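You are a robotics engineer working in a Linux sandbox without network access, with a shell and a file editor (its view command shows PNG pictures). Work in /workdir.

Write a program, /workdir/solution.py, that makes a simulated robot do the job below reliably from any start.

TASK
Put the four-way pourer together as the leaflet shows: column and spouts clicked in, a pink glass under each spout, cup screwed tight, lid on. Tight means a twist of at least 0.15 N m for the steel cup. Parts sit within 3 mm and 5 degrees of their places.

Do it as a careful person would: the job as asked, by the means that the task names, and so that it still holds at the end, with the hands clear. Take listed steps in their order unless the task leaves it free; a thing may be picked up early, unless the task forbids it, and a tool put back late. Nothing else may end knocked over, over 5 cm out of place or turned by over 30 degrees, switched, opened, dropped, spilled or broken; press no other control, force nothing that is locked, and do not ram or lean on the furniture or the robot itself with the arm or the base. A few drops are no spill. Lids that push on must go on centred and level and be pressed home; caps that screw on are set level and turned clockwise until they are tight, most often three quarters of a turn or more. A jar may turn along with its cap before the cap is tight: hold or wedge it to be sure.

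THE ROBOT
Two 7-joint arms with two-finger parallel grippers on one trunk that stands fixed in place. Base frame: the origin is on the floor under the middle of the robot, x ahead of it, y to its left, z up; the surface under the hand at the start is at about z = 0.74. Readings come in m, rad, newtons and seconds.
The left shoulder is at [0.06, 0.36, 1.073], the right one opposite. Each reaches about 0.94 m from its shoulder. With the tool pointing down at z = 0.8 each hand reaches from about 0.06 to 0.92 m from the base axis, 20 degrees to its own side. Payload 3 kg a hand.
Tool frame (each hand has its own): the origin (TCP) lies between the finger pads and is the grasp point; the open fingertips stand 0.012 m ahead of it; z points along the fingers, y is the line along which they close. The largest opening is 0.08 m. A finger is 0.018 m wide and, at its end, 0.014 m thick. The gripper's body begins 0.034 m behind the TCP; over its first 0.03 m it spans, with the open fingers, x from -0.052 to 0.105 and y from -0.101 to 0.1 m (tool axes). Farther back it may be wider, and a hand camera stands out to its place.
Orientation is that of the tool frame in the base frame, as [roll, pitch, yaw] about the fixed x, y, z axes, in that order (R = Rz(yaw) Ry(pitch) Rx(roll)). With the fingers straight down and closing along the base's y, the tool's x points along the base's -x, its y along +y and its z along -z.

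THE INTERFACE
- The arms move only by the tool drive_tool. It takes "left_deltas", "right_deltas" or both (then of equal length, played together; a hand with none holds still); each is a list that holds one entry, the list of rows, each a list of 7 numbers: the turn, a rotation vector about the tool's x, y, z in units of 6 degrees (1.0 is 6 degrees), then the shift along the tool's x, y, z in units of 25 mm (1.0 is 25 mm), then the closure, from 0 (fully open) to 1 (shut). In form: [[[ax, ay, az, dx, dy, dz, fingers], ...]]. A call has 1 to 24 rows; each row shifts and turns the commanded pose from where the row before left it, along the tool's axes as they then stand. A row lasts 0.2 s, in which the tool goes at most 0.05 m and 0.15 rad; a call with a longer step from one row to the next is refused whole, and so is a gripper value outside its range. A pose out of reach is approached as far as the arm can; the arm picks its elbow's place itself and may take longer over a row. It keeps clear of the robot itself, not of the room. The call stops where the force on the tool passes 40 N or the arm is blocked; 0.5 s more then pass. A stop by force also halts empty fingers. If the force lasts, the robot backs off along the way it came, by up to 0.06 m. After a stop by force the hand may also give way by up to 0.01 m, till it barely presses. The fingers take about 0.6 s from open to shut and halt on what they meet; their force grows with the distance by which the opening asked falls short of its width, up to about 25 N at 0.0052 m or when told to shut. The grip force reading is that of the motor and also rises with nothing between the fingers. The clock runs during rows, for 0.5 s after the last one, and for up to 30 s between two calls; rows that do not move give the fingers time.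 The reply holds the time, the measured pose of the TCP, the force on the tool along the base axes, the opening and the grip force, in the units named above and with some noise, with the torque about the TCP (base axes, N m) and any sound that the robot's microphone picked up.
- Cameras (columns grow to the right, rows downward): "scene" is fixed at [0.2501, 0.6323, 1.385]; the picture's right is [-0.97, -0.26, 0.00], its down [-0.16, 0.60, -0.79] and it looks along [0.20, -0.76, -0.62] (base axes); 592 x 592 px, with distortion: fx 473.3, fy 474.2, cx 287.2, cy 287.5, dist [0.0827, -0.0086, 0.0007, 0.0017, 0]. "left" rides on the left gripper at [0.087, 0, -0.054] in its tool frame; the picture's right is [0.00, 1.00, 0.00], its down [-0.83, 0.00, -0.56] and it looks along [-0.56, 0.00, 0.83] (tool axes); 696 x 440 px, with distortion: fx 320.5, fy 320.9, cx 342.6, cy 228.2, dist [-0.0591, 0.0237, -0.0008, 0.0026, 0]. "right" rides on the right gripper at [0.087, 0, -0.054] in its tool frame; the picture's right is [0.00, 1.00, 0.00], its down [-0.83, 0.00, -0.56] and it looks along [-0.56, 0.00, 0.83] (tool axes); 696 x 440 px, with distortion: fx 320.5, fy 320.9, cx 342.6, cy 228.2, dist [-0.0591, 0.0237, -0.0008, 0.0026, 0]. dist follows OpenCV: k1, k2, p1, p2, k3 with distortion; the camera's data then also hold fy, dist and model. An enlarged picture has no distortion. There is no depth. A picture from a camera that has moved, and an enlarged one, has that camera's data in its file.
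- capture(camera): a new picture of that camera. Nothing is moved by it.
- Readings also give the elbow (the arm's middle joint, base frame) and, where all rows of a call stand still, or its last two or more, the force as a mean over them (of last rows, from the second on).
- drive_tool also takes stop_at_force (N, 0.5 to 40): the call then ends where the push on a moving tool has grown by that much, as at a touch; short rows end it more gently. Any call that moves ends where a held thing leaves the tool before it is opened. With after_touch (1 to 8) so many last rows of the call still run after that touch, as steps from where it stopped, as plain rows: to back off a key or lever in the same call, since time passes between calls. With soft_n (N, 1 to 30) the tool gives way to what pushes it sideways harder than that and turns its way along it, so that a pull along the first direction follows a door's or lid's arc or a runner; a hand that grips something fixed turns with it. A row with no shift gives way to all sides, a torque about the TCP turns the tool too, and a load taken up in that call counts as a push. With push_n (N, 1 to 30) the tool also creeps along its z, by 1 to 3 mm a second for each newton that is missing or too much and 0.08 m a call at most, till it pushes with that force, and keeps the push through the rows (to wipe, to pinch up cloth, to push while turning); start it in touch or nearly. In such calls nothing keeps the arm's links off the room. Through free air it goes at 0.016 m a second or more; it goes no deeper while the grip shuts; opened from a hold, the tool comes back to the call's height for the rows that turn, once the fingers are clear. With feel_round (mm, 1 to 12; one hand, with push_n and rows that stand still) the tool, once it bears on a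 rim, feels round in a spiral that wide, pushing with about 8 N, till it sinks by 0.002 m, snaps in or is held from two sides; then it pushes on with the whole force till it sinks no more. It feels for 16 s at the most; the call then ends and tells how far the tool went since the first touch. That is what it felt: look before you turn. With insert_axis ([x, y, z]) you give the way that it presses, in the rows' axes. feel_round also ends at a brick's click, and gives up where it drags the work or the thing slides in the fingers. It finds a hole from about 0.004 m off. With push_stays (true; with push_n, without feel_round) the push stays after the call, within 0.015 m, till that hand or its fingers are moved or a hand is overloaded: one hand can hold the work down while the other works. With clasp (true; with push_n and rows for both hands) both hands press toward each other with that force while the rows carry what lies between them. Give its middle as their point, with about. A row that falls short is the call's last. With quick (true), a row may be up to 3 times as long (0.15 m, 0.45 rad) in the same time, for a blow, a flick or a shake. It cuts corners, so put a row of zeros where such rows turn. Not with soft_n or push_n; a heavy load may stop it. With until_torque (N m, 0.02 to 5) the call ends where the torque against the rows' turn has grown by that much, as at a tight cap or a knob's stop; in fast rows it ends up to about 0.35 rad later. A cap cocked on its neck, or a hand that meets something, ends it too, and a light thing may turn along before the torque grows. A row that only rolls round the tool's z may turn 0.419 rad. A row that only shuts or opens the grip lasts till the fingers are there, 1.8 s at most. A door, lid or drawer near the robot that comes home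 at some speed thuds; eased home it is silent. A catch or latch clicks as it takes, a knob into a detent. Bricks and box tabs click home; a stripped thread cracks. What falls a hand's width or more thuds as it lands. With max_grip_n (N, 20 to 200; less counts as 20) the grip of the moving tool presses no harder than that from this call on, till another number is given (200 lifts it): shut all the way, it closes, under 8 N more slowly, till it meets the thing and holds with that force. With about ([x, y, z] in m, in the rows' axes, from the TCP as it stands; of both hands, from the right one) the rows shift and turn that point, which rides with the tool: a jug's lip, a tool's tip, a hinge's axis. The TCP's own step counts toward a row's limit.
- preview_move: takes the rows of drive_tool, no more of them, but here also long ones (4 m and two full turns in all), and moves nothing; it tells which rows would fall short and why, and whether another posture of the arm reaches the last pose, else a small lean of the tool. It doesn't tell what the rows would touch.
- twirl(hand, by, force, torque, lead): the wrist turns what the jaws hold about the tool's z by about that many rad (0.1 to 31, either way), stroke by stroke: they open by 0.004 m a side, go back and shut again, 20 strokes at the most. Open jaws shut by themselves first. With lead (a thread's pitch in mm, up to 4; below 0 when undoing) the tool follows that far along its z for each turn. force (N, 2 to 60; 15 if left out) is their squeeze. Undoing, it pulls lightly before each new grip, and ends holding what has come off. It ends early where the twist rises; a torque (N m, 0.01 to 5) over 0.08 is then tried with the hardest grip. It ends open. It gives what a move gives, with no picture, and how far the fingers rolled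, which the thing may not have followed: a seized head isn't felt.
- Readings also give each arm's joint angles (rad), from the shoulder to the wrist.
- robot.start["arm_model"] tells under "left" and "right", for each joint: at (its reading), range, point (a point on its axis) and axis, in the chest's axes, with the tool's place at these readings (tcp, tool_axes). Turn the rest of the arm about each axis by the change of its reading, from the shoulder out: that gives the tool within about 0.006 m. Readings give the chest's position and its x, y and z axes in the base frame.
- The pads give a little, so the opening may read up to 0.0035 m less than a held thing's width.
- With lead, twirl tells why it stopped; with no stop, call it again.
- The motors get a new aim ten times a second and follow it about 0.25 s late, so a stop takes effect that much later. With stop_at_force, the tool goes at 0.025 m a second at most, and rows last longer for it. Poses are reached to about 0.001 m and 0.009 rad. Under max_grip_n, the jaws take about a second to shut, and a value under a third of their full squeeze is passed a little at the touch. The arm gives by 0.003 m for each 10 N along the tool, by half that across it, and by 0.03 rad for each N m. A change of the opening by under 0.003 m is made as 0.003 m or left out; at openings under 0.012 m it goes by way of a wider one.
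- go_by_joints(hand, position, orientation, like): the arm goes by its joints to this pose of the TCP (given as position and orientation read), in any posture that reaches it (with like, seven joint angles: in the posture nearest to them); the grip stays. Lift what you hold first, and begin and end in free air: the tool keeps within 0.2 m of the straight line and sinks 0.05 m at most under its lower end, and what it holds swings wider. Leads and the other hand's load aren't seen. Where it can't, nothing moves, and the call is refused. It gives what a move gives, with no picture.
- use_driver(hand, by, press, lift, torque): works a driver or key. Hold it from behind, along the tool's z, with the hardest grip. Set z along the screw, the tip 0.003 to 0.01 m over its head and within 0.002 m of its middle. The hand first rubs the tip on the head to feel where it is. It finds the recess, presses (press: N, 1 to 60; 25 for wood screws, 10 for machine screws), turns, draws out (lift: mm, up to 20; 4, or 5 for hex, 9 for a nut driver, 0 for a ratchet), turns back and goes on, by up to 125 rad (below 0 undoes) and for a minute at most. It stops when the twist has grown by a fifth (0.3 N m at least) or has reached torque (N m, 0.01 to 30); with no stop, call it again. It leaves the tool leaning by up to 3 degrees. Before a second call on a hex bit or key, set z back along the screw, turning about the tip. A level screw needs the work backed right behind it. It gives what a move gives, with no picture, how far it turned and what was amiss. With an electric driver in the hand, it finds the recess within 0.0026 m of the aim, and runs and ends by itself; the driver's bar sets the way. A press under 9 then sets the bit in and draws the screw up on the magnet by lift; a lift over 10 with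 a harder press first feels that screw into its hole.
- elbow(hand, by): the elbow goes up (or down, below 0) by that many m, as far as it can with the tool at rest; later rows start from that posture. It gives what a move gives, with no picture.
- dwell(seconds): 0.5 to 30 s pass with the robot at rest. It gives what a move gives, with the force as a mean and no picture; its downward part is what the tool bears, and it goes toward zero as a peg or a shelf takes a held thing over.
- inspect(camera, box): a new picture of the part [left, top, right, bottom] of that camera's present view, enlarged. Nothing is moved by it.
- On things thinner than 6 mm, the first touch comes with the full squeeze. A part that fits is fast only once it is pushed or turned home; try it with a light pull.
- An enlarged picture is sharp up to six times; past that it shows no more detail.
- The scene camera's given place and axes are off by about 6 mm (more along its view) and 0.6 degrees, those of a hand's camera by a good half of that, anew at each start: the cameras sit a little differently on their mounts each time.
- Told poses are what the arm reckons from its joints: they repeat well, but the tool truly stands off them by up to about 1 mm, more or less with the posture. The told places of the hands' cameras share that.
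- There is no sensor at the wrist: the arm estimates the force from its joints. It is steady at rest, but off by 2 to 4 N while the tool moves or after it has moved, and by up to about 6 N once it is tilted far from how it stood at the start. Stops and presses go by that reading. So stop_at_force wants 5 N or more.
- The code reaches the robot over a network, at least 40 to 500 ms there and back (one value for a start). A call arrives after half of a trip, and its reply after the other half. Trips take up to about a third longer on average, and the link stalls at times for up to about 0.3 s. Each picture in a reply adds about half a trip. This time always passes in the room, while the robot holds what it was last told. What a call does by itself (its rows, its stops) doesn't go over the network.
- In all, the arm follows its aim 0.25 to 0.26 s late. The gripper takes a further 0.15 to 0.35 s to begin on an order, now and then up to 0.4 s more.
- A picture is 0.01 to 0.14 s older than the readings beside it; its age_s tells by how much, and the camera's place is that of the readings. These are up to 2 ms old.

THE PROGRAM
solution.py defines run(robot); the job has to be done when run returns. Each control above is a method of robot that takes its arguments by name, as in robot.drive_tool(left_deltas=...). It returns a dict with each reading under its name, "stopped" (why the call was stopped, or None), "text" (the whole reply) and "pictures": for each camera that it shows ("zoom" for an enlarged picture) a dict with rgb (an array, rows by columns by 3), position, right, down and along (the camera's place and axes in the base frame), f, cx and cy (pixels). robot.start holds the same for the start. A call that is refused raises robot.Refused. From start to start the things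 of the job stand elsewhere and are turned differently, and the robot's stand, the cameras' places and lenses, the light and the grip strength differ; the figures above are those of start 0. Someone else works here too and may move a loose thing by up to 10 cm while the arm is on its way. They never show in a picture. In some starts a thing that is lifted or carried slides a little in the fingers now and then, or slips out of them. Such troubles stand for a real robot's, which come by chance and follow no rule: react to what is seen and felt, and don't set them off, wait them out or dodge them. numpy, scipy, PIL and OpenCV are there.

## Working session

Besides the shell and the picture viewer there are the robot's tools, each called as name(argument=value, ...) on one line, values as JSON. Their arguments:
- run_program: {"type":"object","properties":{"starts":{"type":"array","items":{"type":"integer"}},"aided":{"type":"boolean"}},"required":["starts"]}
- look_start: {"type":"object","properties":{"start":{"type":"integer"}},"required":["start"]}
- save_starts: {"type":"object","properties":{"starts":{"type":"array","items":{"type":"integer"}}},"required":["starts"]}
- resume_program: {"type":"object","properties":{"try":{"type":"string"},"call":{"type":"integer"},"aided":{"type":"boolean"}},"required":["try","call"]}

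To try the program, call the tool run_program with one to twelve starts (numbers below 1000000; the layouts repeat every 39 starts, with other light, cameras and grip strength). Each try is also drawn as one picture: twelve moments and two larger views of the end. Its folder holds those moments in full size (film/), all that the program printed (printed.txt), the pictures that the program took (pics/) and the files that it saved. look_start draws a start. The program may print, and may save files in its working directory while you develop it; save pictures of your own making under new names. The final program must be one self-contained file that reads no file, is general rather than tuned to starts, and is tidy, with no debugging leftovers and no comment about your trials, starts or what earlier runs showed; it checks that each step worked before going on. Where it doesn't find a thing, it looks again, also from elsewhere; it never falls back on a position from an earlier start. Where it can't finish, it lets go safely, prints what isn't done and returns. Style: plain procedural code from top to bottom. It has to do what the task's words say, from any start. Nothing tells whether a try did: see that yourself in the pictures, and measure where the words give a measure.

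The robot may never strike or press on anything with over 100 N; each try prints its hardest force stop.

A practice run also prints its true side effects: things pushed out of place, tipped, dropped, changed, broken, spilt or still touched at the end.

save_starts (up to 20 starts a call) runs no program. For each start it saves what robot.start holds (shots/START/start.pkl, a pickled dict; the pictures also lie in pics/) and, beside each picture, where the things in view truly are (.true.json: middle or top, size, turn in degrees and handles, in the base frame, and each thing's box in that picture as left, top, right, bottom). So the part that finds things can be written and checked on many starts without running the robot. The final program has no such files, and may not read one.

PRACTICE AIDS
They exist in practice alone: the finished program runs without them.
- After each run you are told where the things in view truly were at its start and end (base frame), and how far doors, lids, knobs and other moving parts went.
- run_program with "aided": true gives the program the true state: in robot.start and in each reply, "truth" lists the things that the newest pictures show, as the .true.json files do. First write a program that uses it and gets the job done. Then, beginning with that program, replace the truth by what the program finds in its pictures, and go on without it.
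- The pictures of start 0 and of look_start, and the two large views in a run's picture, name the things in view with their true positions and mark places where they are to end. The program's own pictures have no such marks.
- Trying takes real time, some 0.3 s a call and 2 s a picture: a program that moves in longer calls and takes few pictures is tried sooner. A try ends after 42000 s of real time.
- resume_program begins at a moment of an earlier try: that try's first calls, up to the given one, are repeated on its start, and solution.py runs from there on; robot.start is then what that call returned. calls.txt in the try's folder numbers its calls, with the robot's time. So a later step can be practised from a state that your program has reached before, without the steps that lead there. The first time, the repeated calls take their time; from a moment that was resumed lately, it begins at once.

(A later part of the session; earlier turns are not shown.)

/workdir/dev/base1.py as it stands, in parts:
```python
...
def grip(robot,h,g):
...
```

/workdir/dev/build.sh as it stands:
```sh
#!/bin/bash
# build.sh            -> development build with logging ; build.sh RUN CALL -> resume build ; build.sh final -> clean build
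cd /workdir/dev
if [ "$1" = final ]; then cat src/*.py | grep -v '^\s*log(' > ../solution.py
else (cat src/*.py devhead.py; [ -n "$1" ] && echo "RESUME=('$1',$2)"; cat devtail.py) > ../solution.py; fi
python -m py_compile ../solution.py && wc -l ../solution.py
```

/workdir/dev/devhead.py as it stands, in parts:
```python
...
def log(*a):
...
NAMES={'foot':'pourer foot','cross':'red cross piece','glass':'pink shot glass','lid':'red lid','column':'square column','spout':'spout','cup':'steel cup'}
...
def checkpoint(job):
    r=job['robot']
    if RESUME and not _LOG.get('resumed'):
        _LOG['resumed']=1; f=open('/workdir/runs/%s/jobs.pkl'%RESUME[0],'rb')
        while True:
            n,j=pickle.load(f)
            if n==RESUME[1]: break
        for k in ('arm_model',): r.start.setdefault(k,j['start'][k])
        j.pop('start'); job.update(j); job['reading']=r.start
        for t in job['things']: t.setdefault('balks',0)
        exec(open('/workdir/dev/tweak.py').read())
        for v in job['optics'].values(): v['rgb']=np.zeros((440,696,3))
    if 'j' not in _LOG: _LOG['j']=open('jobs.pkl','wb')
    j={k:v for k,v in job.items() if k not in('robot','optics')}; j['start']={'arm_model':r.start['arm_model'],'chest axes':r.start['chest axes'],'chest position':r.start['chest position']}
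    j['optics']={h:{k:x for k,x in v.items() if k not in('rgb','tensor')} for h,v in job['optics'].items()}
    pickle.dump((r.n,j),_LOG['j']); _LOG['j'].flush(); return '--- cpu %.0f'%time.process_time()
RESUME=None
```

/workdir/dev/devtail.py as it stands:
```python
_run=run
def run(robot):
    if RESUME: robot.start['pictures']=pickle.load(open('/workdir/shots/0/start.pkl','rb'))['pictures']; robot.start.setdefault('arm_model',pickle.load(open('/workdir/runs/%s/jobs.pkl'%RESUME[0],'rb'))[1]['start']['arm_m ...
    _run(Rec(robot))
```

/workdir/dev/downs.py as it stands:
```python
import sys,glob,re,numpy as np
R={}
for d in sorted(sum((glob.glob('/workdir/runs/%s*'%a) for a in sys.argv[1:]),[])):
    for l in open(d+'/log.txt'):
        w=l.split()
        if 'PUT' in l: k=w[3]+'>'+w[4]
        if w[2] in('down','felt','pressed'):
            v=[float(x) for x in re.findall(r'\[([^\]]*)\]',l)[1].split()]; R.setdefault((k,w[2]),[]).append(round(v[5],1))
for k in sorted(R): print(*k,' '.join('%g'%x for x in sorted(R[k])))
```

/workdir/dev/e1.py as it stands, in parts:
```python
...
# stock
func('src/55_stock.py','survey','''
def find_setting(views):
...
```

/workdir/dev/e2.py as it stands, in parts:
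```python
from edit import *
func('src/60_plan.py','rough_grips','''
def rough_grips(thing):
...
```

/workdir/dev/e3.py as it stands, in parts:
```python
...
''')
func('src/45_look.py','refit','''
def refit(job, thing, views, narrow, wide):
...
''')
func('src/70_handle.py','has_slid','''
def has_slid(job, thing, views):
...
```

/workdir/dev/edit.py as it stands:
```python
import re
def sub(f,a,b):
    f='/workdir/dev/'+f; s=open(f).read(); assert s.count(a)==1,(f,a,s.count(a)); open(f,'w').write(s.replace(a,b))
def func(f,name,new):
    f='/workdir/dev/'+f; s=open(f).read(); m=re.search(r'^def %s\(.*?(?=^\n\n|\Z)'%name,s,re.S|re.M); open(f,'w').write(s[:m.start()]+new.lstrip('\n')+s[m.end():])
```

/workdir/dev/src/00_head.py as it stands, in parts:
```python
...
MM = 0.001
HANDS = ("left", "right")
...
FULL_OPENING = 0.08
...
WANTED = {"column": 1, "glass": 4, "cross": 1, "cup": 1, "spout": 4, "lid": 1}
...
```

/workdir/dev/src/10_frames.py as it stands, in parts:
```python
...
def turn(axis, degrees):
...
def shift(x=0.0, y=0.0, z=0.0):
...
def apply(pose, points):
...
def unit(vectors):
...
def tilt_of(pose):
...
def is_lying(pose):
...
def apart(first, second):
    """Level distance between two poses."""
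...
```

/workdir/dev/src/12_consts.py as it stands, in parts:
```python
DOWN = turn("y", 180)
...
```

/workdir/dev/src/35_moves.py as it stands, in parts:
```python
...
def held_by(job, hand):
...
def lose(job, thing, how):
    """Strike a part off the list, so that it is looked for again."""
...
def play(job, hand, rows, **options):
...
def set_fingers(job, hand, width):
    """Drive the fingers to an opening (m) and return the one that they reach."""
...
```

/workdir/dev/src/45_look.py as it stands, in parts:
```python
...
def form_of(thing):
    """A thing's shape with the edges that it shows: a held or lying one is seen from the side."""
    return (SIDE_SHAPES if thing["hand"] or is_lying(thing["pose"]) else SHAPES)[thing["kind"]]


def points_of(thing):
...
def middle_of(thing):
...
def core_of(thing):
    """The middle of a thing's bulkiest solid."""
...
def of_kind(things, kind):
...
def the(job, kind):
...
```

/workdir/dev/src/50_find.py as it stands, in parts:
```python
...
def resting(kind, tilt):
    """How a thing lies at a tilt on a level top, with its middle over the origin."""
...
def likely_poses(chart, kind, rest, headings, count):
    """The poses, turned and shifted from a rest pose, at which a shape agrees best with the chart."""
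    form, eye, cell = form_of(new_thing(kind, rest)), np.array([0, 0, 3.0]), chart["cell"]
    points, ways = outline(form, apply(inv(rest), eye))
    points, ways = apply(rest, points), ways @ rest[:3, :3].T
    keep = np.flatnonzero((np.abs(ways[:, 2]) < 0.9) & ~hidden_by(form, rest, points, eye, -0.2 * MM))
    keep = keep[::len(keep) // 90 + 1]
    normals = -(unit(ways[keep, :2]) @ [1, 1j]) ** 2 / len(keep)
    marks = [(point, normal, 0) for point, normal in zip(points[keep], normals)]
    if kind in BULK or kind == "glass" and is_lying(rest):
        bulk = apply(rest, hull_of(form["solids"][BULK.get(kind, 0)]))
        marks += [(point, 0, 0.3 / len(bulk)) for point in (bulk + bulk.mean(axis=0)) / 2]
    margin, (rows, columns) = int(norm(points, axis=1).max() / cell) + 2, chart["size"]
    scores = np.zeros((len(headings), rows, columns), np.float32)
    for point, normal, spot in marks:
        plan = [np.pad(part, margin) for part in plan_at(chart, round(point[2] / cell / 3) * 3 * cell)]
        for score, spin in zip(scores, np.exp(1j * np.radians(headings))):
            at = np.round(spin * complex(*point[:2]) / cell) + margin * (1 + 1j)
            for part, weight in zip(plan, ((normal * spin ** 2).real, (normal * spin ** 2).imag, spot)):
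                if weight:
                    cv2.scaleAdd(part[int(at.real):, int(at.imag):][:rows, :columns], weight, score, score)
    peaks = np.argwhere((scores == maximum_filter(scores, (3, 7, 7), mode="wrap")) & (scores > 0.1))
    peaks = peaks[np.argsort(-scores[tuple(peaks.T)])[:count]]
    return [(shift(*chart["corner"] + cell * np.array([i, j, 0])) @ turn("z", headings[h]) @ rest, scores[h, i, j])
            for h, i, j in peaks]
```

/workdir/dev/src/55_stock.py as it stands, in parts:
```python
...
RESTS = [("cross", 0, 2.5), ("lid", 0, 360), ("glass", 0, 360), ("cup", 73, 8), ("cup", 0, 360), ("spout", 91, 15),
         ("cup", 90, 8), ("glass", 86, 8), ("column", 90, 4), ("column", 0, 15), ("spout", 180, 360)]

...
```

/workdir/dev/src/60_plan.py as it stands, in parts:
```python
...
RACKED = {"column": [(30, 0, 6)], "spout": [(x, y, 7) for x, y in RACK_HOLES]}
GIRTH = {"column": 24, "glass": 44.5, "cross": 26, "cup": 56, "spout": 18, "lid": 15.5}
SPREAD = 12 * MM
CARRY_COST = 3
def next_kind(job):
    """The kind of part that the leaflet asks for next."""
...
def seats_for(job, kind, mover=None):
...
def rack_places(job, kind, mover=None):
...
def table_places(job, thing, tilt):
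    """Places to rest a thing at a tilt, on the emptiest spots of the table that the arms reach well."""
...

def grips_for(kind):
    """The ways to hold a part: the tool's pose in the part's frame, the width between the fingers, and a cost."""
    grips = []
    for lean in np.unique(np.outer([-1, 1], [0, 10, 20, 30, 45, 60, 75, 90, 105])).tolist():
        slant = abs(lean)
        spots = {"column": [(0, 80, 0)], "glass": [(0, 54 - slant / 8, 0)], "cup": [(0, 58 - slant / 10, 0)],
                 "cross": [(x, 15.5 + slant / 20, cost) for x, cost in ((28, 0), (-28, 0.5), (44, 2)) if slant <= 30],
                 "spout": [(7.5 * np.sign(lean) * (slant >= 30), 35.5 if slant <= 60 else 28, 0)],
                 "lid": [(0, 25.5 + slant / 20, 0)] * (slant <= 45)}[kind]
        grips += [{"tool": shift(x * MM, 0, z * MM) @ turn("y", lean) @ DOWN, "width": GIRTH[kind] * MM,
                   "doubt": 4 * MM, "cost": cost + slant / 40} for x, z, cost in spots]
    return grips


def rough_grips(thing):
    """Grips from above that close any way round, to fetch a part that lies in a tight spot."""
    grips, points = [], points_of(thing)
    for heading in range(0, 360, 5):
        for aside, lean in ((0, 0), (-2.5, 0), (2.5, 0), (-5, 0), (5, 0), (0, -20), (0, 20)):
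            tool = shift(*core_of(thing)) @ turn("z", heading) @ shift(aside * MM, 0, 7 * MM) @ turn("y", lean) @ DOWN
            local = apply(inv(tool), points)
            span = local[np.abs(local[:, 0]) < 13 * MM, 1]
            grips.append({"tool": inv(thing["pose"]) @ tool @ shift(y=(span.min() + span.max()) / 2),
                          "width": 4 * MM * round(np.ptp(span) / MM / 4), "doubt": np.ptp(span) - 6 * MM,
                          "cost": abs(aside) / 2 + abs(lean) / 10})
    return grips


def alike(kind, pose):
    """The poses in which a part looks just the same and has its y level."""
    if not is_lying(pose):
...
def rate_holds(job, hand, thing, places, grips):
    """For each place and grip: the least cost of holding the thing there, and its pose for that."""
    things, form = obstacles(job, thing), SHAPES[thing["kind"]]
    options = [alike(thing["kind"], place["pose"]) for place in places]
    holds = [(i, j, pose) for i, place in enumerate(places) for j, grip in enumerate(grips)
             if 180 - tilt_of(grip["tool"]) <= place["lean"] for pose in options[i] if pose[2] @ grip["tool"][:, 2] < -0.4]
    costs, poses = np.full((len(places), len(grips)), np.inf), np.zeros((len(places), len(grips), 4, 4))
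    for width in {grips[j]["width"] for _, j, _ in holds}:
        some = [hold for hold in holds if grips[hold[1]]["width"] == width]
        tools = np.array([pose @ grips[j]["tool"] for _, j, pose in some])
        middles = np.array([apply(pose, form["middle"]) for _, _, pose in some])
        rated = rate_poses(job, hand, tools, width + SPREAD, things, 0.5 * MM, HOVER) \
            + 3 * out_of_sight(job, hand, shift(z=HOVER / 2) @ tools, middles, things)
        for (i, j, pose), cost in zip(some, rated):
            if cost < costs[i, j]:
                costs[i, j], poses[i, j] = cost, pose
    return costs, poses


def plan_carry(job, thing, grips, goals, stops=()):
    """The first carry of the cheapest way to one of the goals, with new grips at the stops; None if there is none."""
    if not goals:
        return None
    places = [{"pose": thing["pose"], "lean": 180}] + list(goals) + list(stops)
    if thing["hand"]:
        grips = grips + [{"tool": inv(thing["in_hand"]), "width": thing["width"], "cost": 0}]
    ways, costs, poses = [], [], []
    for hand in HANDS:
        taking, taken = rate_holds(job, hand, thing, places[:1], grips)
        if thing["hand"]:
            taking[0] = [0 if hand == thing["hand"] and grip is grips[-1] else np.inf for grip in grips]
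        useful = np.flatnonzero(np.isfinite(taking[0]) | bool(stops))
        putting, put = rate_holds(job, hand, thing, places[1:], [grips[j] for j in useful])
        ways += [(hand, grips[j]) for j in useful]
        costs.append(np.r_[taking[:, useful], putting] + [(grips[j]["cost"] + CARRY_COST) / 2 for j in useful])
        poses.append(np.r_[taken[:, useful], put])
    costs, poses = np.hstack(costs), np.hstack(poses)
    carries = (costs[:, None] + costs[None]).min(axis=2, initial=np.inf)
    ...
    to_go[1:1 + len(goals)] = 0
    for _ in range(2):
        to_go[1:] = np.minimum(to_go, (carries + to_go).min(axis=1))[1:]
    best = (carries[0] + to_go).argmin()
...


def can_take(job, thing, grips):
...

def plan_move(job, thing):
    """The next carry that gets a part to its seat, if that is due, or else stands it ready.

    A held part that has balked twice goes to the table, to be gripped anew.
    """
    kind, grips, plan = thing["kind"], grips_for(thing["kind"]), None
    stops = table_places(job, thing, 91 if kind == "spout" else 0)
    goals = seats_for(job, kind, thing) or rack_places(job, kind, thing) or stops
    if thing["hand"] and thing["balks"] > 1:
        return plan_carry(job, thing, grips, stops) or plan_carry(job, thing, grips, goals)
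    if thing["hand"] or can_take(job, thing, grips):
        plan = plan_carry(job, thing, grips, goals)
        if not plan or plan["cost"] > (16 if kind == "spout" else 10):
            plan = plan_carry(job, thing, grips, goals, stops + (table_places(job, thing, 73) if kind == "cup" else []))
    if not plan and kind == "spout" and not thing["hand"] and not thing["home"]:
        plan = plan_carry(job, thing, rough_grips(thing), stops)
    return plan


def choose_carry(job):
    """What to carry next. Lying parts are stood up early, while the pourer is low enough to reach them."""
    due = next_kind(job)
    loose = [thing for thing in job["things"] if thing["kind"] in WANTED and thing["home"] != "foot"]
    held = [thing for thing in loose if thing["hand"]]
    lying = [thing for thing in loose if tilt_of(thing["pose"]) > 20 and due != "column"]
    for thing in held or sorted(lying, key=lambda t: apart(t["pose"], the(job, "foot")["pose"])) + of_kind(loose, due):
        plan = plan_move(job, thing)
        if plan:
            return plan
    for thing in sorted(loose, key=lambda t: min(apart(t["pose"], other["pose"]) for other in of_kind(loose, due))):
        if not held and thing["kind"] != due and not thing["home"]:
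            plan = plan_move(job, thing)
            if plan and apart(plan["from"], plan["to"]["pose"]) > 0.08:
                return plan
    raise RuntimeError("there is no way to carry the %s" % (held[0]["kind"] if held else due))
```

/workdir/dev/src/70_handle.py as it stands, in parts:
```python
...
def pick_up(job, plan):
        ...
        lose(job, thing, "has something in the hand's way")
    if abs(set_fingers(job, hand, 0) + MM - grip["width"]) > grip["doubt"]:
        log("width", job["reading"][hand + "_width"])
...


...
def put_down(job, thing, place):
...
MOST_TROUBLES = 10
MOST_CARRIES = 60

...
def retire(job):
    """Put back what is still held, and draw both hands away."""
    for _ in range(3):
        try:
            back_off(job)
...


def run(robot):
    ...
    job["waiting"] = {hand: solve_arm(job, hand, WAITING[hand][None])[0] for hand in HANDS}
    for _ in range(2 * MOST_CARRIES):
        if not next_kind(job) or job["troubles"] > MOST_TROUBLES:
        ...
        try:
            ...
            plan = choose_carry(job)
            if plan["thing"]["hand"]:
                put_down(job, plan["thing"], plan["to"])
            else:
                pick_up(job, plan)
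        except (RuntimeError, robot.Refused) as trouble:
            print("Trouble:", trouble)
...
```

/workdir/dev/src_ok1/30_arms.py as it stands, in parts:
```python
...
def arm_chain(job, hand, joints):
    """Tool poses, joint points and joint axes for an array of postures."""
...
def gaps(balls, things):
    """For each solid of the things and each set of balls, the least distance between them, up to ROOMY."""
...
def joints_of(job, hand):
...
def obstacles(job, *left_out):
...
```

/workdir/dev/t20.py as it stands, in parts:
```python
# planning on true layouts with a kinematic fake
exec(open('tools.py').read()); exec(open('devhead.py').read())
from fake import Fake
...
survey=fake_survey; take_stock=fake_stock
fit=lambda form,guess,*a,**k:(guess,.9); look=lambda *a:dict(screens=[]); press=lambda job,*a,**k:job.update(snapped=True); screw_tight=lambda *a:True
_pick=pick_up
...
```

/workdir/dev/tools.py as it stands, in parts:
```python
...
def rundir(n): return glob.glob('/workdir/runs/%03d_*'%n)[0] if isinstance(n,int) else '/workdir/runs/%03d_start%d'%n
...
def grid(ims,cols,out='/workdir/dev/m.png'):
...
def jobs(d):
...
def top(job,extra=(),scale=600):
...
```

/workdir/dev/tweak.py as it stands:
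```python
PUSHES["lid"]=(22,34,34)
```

View /workdir/dev/m.png

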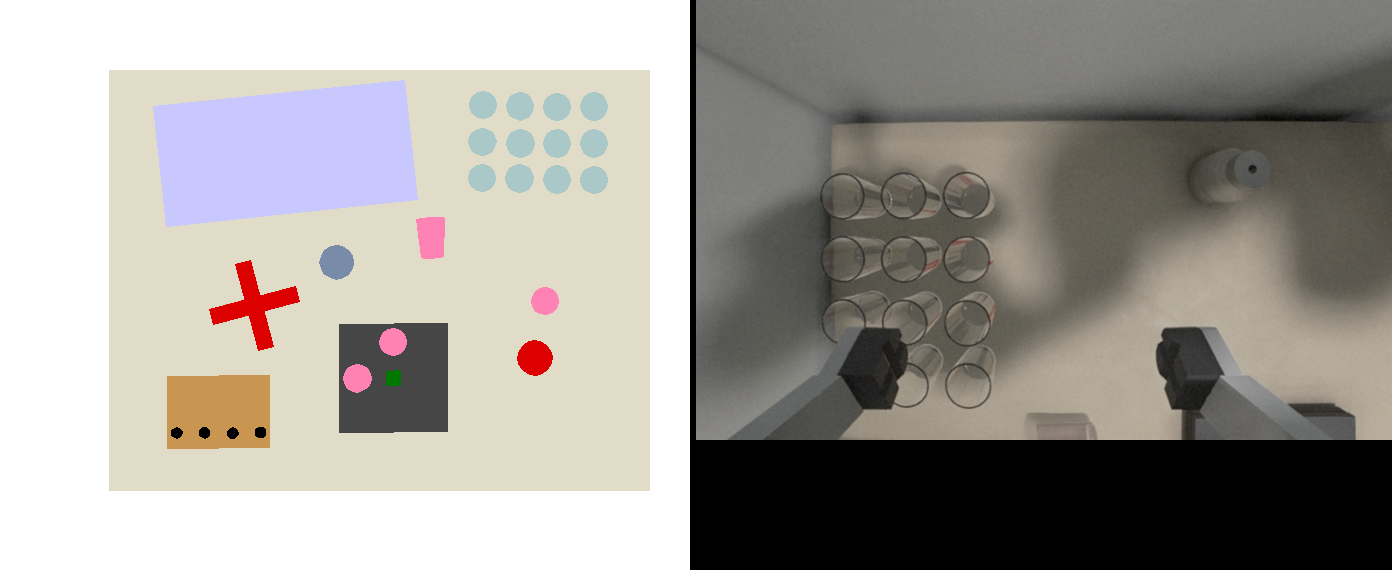

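```bash
cd /workdir/dev; export OMP_NUM_THREADS=1; cat > /tmp/e.py <<'EOF'
import sys; sys.path.insert(0,'/workdir/dev')
from edit import *
sub('src/60_plan.py','''GIRTH = {"column": 24, "glass": 44.5, "cross": 26, "cup": 56, "spout": 18, "lid": 15.5}
''','''LYING_TILT = {"column": 90, "glass": 86, "cup": 73, "spout": 91}
''')
func('src/60_plan.py','grips_for','''
def grip_spots(kind, lean):
    """Where to hold a part with the tool leaning so far from its top: x, z and the width there (mm), and a cost."""
    slant, aside = abs(lean), 7.5 * np.sign(lean) * (20 < abs(lean) < 160)
    if slant > 105:
        return {"glass": [(0, 35 - slant / 8, 40, 0)],
                "cup": [(0, 6, 36, 0)],
                "spout": [(aside, 19.5, 18, 0)],
                "lid": [(0.6 * aside, 7, 58, 0)]}[kind]
    return {"column": [(0, 80, 24, 0)] if slant < 75 else [(aside / 2, 65, 24, 0)],
            "glass": [(0, 54 - slant / 8, 44.5, 0)],
            "cross": [(x, 15.5 + slant / 20, 26, cost) for x, cost in ((28, 0), (-28, 0.5), (44, 2)) if slant <= 30],
            "cup": [(0, 58 - slant / 10, 56, 0)],
            "spout": [(aside, 35.5 if slant <= 60 else 28, 18, 0)],
            "lid": [(0, 25.5 + slant / 20, 15.5, 0)] if slant <= 45 else []}[kind]


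def grips_for(thing):
    """The ways to hold a part: the tool's pose in the part's frame, the width between the fingers, and a cost."""
    slants = [0, 10, 20, 30, 45, 60, 75, 90, 105] + ([120, 135, 160, 180] if tilt_of(thing["pose"]) > 120 else [])
    return [{"tool": shift(x * MM, 0, z * MM) @ turn("y", lean) @ DOWN, "width": width * MM, "doubt": 4 * MM,
             "cost": cost + abs(lean) / 40}
            for lean in np.unique(np.outer([-1, 1], slants)) for x, z, width, cost in grip_spots(thing["kind"], lean)]
''')
func('src/60_plan.py','rough_grips','''
def rough_grips(thing):
    """Grips from above that close any way round, to fetch a part that lies in a tight spot."""
    grips, points, core = [], points_of(thing), core_of(thing)
    height = 0.75 * (points[:, 2].max() - core[2])
    for heading in range(0, 360, 5):
        for aside, lean in ((0, 0), (-2.5, 0), (2.5, 0), (-5, 0), (5, 0), (0, -20), (0, 20), (0, -35), (0, 35)):
            tool = shift(*core) @ turn("z", heading) @ turn("y", lean) @ shift(aside * MM, 0, height) @ DOWN
            local = apply(inv(tool), points)
            span = local[np.abs(local[:, 0]) < 13 * MM, 1]
            if len(span) and 10 * MM < np.ptp(span) < FULL_OPENING - 8 * MM:
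                grips.append({"tool": inv(thing["pose"]) @ tool @ shift(y=(span.min() + span.max()) / 2),
                              "width": 4 * MM * round(np.ptp(span) / MM / 4), "doubt": np.ptp(span) - 6 * MM,
                              "cost": abs(aside) / 2 + abs(lean) / 10})
    return grips
''')
sub('src/60_plan.py','''    if not goals:
        return None
    places''','''    if not goals or not grips:
        return None
    places''')
sub('src/60_plan.py','    for _ in range(2):\n        to_go','    for _ in range(3):\n        to_go')
func('src/60_plan.py','plan_move','''
def plan_move(job, thing):
    """The next carry that gets a part to its seat, if that is due, or else stands it ready."""
    kind, grips = thing["kind"], grips_for(thing)
    if not thing["hand"] and not can_take(job, thing, grips):
        return None
    if kind == "lid" and tilt_of(thing["pose"]) > 40:
        return plan_carry(job, thing, grips, table_places(job, thing, 60))  # From there it falls the right way up.
    ready = rack_places(job, kind, thing) or table_places(job, thing, 0)
    goals = seats_for(job, kind, thing) or ready
    plan = plan_carry(job, thing, grips, goals)
    if plan and plan["cost"] < (16 if kind == "spout" else 10):
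        return plan
    lying = table_places(job, thing, LYING_TILT[kind]) if kind in LYING_TILT else []
    return plan_carry(job, thing, grips, goals, lying if goals is ready else lying + ready)


def plan_aside(job, thing):
    """A carry that takes a part to the rack or, resting as it did, to a roomy spot elsewhere."""
    pose = thing["origin"] if thing["hand"] else thing["pose"]
    places = rack_places(job, thing["kind"], thing) if thing["hand"] else []
    if tilt_of(pose) > 20 or thing["kind"] not in RACKED:
        places += [place for place in table_places(job, thing, round(tilt_of(pose))) if apart(place["pose"], pose) > 0.1]
    plan = plan_carry(job, thing, grips_for(thing), places)
    return plan or (plan_carry(job, thing, rough_grips(thing), places) if is_lying(pose) else None)
''')
func('src/60_plan.py','choose_carry','''
def choose_carry(job):
    """What to carry next.

    Lying parts are stood up early, while the pourer is low enough to reach them. A held part that has balked twice
    is put down to be gripped anew. If no part that is due can be carried, one that is in the way is cleared off.
    """
    due = next_kind(job)
    loose = [thing for thing in job["things"] if thing["kind"] in WANTED and thing["home"] != "foot"]
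    held = [thing for thing in loose if thing["hand"]]
    lying = [thing for thing in loose if tilt_of(thing["pose"]) > 20 and due != "column"]
    for thing in held or sorted(lying, key=lambda t: apart(t["pose"], the(job, "foot")["pose"])) + of_kind(loose, due):
        plan = held and thing["balks"] > 1 and plan_aside(job, thing) or plan_move(job, thing)
        if not plan and (held or tilt_of(thing["pose"]) > 20):
            plan = plan_aside(job, thing)
        if plan:
            return plan
    for thing in [thing for thing in loose if not held and not thing["home"]]:
        without = dict(job, things=obstacles(job, thing))
        if any(plan_move(without, other) for other in of_kind(loose, due) if other is not thing):
            plan = plan_aside(job, thing)
            if plan:
                return plan
    raise RuntimeError("there is no way to carry the %s" % (held[0]["kind"] if held else due))
''')
sub('src/70_handle.py','''            if plan["thing"]["hand"]:
                put_down(job, plan["thing"], plan["to"])
            else:
                pick_up(job, plan)
''','''            if not plan["thing"]["hand"]:
                pick_up(job, plan)
            if plan["thing"]["hand"]:
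                put_down(job, plan["thing"], plan["to"])
''')
sub('src/70_handle.py','range(2 * MOST_CARRIES)','range(MOST_CARRIES)')
sub('src/70_handle.py','MOST_CARRIES = 60','MOST_CARRIES = 80')
sub('src/45_look.py','if thing["hand"] or is_lying(thing["pose"]) else','if thing["hand"] or tilt_of(thing["pose"]) > 20 else')
sub('src/45_look.py','a held or lying one is seen from the side','a held or fallen one shows its bottom too')
sub('src/50_find.py','kind == "glass" and is_lying(rest)','kind == "glass" and tilt_of(rest) > 20')
sub('src/55_stock.py','''("column", 0, 15), ("spout", 180, 360)]''','''("column", 0, 15), ("spout", 180, 360),
         ("cup", 180, 360), ("glass", 180, 360), ("lid", 142, 10), ("lid", 180, 360)]''')
EOF
python /tmp/e.py; ./build.sh; cat > t32.py <<'EOF'
# planning after a part has fallen at random, from the states of real runs
exec(open('tools.py').read()); exec(open('devhead.py').read()); log=lambda *a:None
seed=int(sys.argv[1]); N=int(sys.argv[2]); R={}; ims=[]
JJ=[j for run in [(23,s) for s in (6,8,11,13,14,15)]+[(21,2),(21,4),(21,5)] for n,j in jobs(rundir(run)) if any(t['hand'] for t in j['things'])]
import copy
for k in range(N):
    rng=np.random.default_rng(seed*1000+k); kind,tilt,_=RESTS[k%len(RESTS)]
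    c=[j for j in JJ if any(t['hand'] and t['kind']==kind for t in j['things'])]; job=copy.deepcopy(c[rng.integers(len(c))])
    for t in job['things']: t['balks']=0
    t=[t for t in job['things'] if t['hand']][0]; a=t['pose'][:3,3].copy(); b=the(job,'foot')['pose'][:3,3]; t['hand']=None; T=the(job,'table')
    while True:
        p=a+rng.uniform()*(b-a)+rng.normal(size=3)*.08; t['pose']=shift(p[0],p[1],T['pose'][2,3])@turn('z',rng.uniform(0,360))@resting(kind,tilt)
        pts=np.r_[points_of(t),[middle_of(t)]]+[0,0,MM]
        if (np.abs(apply(inv(T['pose']),pts)[:,:2])<[.35,.45]).all() and gaps(np.c_[pts,np.zeros(len(pts))][None],obstacles(job,t)).min()>0: break
    im=top(job,[middle_of(t)],330); o=[]; t0=time.time()
    for i in range(6):
        plan=plan_move(job,t) or (plan_aside(job,t) if tilt_of(t['pose'])>20 else None)
        if not plan: break
        t.update(pose=plan['to']['pose'],home=plan['to']['home']); o.append(int(plan['cost']))
        if kind=='lid' and 50<tilt_of(t['pose'])<70: t['pose']=shift(*t['pose'][:2,3],T['pose'][2,3])
        if t['home']=='foot' or next_kind(job)!=kind and tilt_of(t['pose'])<20: break
    ok=t['home']=='foot' or next_kind(job)!=kind and tilt_of(t['pose'])<20
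    R.setdefault((kind,tilt),[]).append('%s%d/%ds'%('' if ok else 'FAIL',len(o),time.time()-t0))
    if not ok: ims.append(cv2.putText(im,'%d %s %d'%(k,kind,tilt),(5,20),0,.6,(0,0,0)))
for k in R: print(*k,*R[k])
if ims: grid(ims,4,'/workdir/dev/m%d.png'%seed)
EOF
python t32.py 0 75 > /tmp/o0 2>&1 & python t20.py 0 "[0,4,12,14,38]"; wait; cat /tmp/o0
```

```text
1598 ../solution.py
cross 0 1/0s 1/0s 1/0s 1/0s 1/0s
lid 0 1/0s 2/1s 1/0s 2/1s 1/0s
glass 0 1/0s 1/0s 1/0s 1/0s 1/0s
cup 73 1/0s 2/1s 2/1s 2/1s 3/4s
cup 0 1/0s 1/0s 1/0s 1/0s 1/0s
spout 91 2/1s 1/0s 2/1s 3/2s 2/0s
cup 90 2/1s 3/8s 2/1s 2/8s 1/0s
glass 86 1/0s 1/0s 1/0s 2/1s 1/0s
column 90 FAIL6/3s FAIL6/4s FAIL6/3s FAIL6/6s FAIL6/4s
column 0 1/0s 1/0s 1/0s 1/0s 1/0s
spout 180 3/2s 3/5s 4/6s 4/5s 4/2s
cup 180 2/1s 3/3s 3/3s 2/1s 3/3s
glass 180 2/1s 2/1s 2/1s 2/1s 2/1s
lid 142 3/1s 4/1s 3/1s 3/7s 2/0s
lid 180 FAIL6/12s FAIL6/12s FAIL0/0s FAIL6/12s FAIL6/13sTraceback (most recent call last):
  File "/workdir/dev/t20.py", line 35, in <module>
    with contextlib.redirect_stdout(b): run(F)
                                        ~~~^^^
  File "/workdir/dev/src/70_handle.py", line 188, in run
    pick_up(job, plan)
    ~~~~~~~^^^^^^^^^^^
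  File "/workdir/dev/t20.py", line 29, in pick_up
    job['robot'].grab=plan['grip']['width']-.001; OUT.append('%s%s>%s%d%s'%(plan['thing']['kind'][:2],plan['hand'][0].upper(),plan['to']['base']['kind'][:2],plan['cost'],'R'*int(plan['grip']['doubt']!=.004))); _pick(job,plan)
                                                                                                                                                                                                                  ~~~~~^^^^^^^^^^
  File "/workdir/dev/src/70_handle.py", line 27, in pick_up
    if not examine(job, thing, hand):
           ~~~~~~~^^^^^^^^^^^^^^^^^^
  File "/workdir/dev/src/55_stock.py", line 75, in examine
    end_on = any(abs(unit(view["camera"][:3, 3] - core) @ thing["pose"][:3, 2]) > 0.87 for view in views)
  File "/workdir/dev/src/55_stock.py", line 75, in <genexpr>
    end_on = any(abs(unit(view["camera"][:3, 3] - core) @ thing["pose"][:3, 2]) > 0.87 for view in views)
                          ~~~~^^^^^^^^^^
KeyError: 'camera'
```

```bash
cd /workdir/dev; export OMP_NUM_THREADS=1; cat > /tmp/e.py <<'EOF'
import sys; sys.path.insert(0,'/workdir/dev')
from edit import *
sub('src/60_plan.py','[(0, 80, 24, 0)] if slant < 75 else [(aside / 2, 65, 24, 0)],','[(aside, 80, 24, 0)],')
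sub('src/60_plan.py','table_places(job, thing, 60))','table_places(job, thing, 80))')
sub('t20.py','look=lambda *a:dict(screens=[])','look=lambda *a:dict(screens=[],camera=np.eye(4))')
EOF
python /tmp/e.py; python t32.py 1 150 > /tmp/o0 2>&1 & python t20.py 0 "[0,4,12,14,38,16,17,18,19,20,21,22]"; wait; cat /tmp/o0
```

```text
0 20s 370 24 cuR>ta11 spR>ta8R spR>ta10R spR>ta9R spR>ra14 
4 12s 287 19  
12 13s 292 19 spL>ra17 
14 16s 304 20 spR>ta10R 
38 14s 278 18 spL>ta11R spL>ra16 spR>ra14 
16 22s 320 21 spR>ta7R 
17 11s 270 18  
18 12s 277 18  
19 36s 348 23 cuL>ta10 spR>ta8R spR>ta7R spR>ta7R spR>ta7R spR>ta27 spR>ra14 
20 14s 290 19 spR>ra14 spR>ta12R spL>ra17 spR>ta10R spL>ra18 
21 16s 305 20 spL>ra17 spR>ta9R 
22 12s 273 18  
cross 0 1/0s 1/0s 1/0s 1/0s 1/0s 1/0s 1/0s 1/0s 1/0s 1/0s
lid 0 1/0s 1/0s 2/1s 1/0s 1/0s 2/1s 1/0s 1/0s 1/0s 1/0s
glass 0 1/0s 1/0s 1/0s 1/0s 1/0s 1/0s 1/0s 1/0s 1/0s 1/0s
cup 73 2/1s 2/1s 1/0s 1/0s 2/1s 2/1s 3/5s 2/1s 2/1s 2/1s
cup 0 1/0s 1/0s 1/0s 1/0s 1/0s 1/0s 1/0s 1/0s 1/0s 1/0s
spout 91 4/2s 2/1s 2/1s 1/0s 1/0s 2/1s 2/1s 2/0s 3/9s 2/3s
cup 90 1/0s 2/1s 1/0s 3/3s 3/3s 3/5s 2/1s 1/0s 2/1s 2/1s
glass 86 2/1s 2/1s 1/0s 1/0s 2/1s 2/1s 1/0s 2/1s 1/0s 2/1s
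column 90 2/0s 3/2s 2/0s 3/1s 2/0s 2/0s 3/1s 2/0s 2/0s 3/2s
column 0 1/0s 1/0s 1/0s 1/0s 1/0s 1/0s 1/0s 1/0s 1/0s 1/0s
spout 180 3/2s 3/3s FAIL0/0s 3/2s 2/1s 3/2s 4/4s 2/1s 3/2s 2/1s
cup 180 3/2s 2/1s 3/3s 3/3s 2/1s 2/1s 2/1s 3/3s 2/1s 2/1s
glass 180 2/1s 2/1s 2/1s 2/1s 2/1s 2/1s 2/1s 2/1s 3/3s 2/1s
lid 142 FAIL6/10s FAIL6/1s FAIL6/49s FAIL6/26s FAIL6/1s FAIL6/1s FAIL6/16s FAIL6/4s FAIL6/1s FAIL6/1s
lid 180 FAIL6/2s FAIL6/1s FAIL6/1s FAIL6/1s FAIL6/1s FAIL6/1s FAIL6/15s FAIL6/1s FAIL6/1s FAIL6/16s
```

```bash
cd /workdir/dev; export OMP_NUM_THREADS=1; cat > /tmp/e.py <<'EOF'
import sys; sys.path.insert(0,'/workdir/dev')
from edit import *
func('src/60_plan.py','can_take','''
def best_grips(job, thing, grips):
    """Of the grips, the few by which either hand takes a thing most easily."""
    best = []
    for hand in HANDS:
        costs = rate_holds(job, hand, thing, [dict(thing, lean=180)], grips)[0][0] + [grip["cost"] for grip in grips]
        best += [grips[j] for j in np.argsort(costs)[:3] if np.isfinite(costs[j])]
    return best
''')
func('src/60_plan.py','plan_move','''
def plan_move(job, thing):
    """The next carry that gets a part to its seat, if that is due, or else stands it ready."""
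    kind, grips = thing["kind"], grips_for(thing)
    if kind == "lid" and tilt_of(thing["pose"]) > 40:
        return plan_carry(job, thing, grips, table_places(job, thing, 80))  # From its edge it falls the right way up.
    ready = rack_places(job, kind, thing) or table_places(job, thing, 0)
    goals = seats_for(job, kind, thing) or ready
    plan = plan_carry(job, thing, grips, goals)
    if plan and plan["cost"] < (16 if kind == "spout" else 10):
        return plan
    if is_lying(thing["pose"]) and not thing["hand"]:
        grips += best_grips(job, thing, rough_grips(thing))
    lying = table_places(job, thing, LYING_TILT[kind]) if kind in LYING_TILT else []
    return plan_carry(job, thing, grips, goals, lying if goals is ready else lying + ready)
''')
sub('src/60_plan.py','''    plan = plan_carry(job, thing, grips_for(thing), places)
    return plan or (plan_carry(job, thing, rough_grips(thing), places) if is_lying(pose) else None)
''','''    return plan_carry(job, thing, grips_for(thing), places)
''')
sub('src/60_plan.py','if not goals or not grips:','if not goals:')
sub('src/60_plan.py','"width": width * MM, "doubt": 4 * MM,','"width": width * MM, "rough": False,')
sub('src/60_plan.py',''' "doubt": np.ptp(span) - 6 * MM,
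                              "cost": abs(aside) / 2 + abs(lean) / 10})''',''' "rough": True,
                              "cost": 8 + abs(aside) / 2 + abs(lean) / 10})''')
sub('src/60_plan.py','''             if 180 - tilt_of(grip["tool"]) <= place["lean"] for pose in options[i] if pose[2] @ grip["tool"][:, 2] < -0.4]''','''             if 180 - tilt_of(grip["tool"]) <= place["lean"] and not (grip["rough"] and place["home"])
             for pose in options[i] if pose[2] @ grip["tool"][:, 2] < -0.4]''')
sub('src/60_plan.py','places = [{"pose": thing["pose"], "lean": 180}]','places = [dict(thing, lean=180)]')
sub('src/60_plan.py','"width": thing["width"], "cost": 0}]','"width": thing["width"], "rough": False, "cost": 0}]')
sub('src/70_handle.py','''    if abs(set_fingers(job, hand, 0) + MM - grip["width"]) > grip["doubt"]:''','''    if abs(set_fingers(job, hand, 0) + MM - grip["width"]) > (grip["width"] - 6 * MM if grip["rough"] else 4 * MM):''')
sub('t20.py',"int(plan['grip']['doubt']!=.004)","plan['grip']['rough']")
sub('t32.py',"50<tilt_of(t['pose'])<70","70<tilt_of(t['pose'])<85")
EOF
python /tmp/e.py; python t32.py 1 90 > /tmp/o0 2>&1 & python t20.py 0 "[0,19,20,14,16]" v; wait; cat /tmp/o0
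```

```text
0 17s 338 22 coR>fo3 spR>ta21 cuR>ta11 cuR>ta4 spL>ta27R spL>ra10 spR>ta29R spL>ra10 spR>ta28R spL>ra10 spR>ra12 glL>fo4 glR>fo4 glR>fo4 glR>fo5 crL>co6 cuR>cr3 spR>cr8 spR>cr8 spR>cr8 spL>cr8 liR>cu5 
19 17s 320 21 coR>fo3 cuL>ta10 spR>ta25R spR>ra9 spL>ra12 spR>ta27R spR>ra11 spR>ta27 spR>ra14 cuL>ta4 glL>fo4 glR>fo4 glR>fo6 glR>fo5 crL>co7 cuL>cr3 spR>cr8 spR>cr8 spL>cr8 spR>cr8 liR>cu5 
20 11s 288 19 coR>fo3 spR>ra14 spL>ra12 spL>ta31R spL>ta30R spR>ra11 cuR>ta5 spL>ra9 glR>fo4 glR>fo4 glL>fo4 glL>fo5 crL>co6 cuR>cr3 spR>cr8 spR>cr8 spR>cr8 spL>cr8 liR>cu5 
14 15s 304 20 coR>fo3 spL>ta21 cuR>ta6 spR>ta29R spR>ra11 spR>ta20 spL>ra10 spR>ra12 spL>ra9 glR>fo4 glR>fo5 glR>fo4 glL>fo4 crL>co7 cuL>cr3 spR>cr8 spR>cr8 spL>cr8 spR>cr9 liR>cu6 
16 15s 306 20 coR>fo3 spR>ra11 spL>ta17 cuR>ta5 spR>ta26R spL>ra10 spL>ra9 spL>ta19 spL>ra9 glR>fo4 glR>fo4 glL>fo4 glR>fo4 crL>co6 cuL>cr3 spR>cr8 spR>cr8 spR>cr8 spL>cr8 liR>cu4 
cross 0 1/0s 1/0s 1/0s 1/0s 1/0s 1/0s
lid 0 1/0s 1/0s 2/0s 1/0s 1/0s 2/1s
glass 0 1/0s 1/0s 1/0s 1/0s 1/0s 1/0s
cup 73 2/2s 2/2s 1/0s 1/0s 2/2s 2/2s
cup 0 1/0s 1/0s 1/0s 1/0s 1/0s 1/0s
spout 91 3/3s 2/1s 2/1s 1/1s 1/1s 2/1s
cup 90 1/0s 2/2s 1/0s 3/4s 3/4s 3/5s
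glass 86 2/2s 2/2s 1/0s 1/0s 2/2s 2/2s
column 90 2/1s 3/2s 2/1s 3/2s 2/1s 2/1s
column 0 1/0s 1/0s 1/0s 1/0s 1/0s 1/0s
spout 180 3/3s 3/3s FAIL0/0s 3/3s 2/1s 3/3s
cup 180 3/4s 2/1s 3/4s 3/4s 2/1s 2/1s
glass 180 2/1s 2/1s 2/1s 2/1s 2/1s 2/1s
lid 142 3/0s 2/0s 2/0s 2/0s 2/0s 2/0s
lid 180 3/1s 2/0s 2/0s 2/0s 2/0s 2/0s
```

```bash
cd /workdir/dev; export OMP_NUM_THREADS=1; cat > /tmp/e.py <<'EOF'
import sys; sys.path.insert(0,'/workdir/dev')
from edit import *
sub('devhead.py',"        exec(open('/workdir/dev/tweak.py').read())\n","        on_resume(job)\n")
sub('devhead.py',"RESUME=None\n","RESUME=None\ndef on_resume(job): pass\n")
sub('build.sh',"cat devtail.py)","cat tweak.py devtail.py)")
EOF
python /tmp/e.py; cat > tweak_drop.py <<'EOF'
# test harness: lets go of a carried part on the way, to exercise the recovery
_swing=swing; _pick=pick_up; DROP={'p':{'glass':.25,'spout':.1,'cup':.25,'column':.3,'cross':.3,'lid':.4},'left':3}
def pick_up(job,plan):
    rng=DROP.setdefault('rng',np.random.default_rng(int(abs(job['robot'].start['left_position'][0])*1e4)+int(job['robot'].start['pictures']['left']['f']*100)))
    _pick(job,plan); DROP['now']=bool(plan['thing']['hand']) and DROP['left']>0 and rng.uniform()<DROP['p'][plan['thing']['kind']]
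def swing(job,hand,target,joints):
    t=held_by(job,hand)
    if t and DROP.pop('now',0):
        DROP['left']-=1; f=DROP['rng'].uniform(.1,.8); q=joints_of(job,hand); q1=q+f*(joints-q); p=arm_chain(job,hand,q1[None])[0][0]
        _swing(job,hand,p,q1); d=(target[:3,3]-p[:3,3])*[1,1,0]; d=unit(d)*min(.015,norm(d)/5)@p[:3,:3]/.025
        log('DROP',t['kind'],middle_of(t)); job['closure'][hand]=0.0; t['hand']=None
        play(job,hand,[np.r_[0,0,0,d]]*5); set_fingers(job,hand,0)
        log('DROPPED',[(x['centre'],x['tilt']) for x in job['robot'].truth or [] if x['name']==NAMES[t['kind']] and all(norm(middle_of(o)-x['centre'])>.008 for o in obstacles(job,t))])
        lose(job,t,'was dropped for a test')
    _swing(job,hand,target,joints)
EOF
(cat tweak_drop.py; echo 'PUSHES["lid"]=(22,34)') > tweak.py; ./build.sh
```

```text
1620 ../solution.py
```

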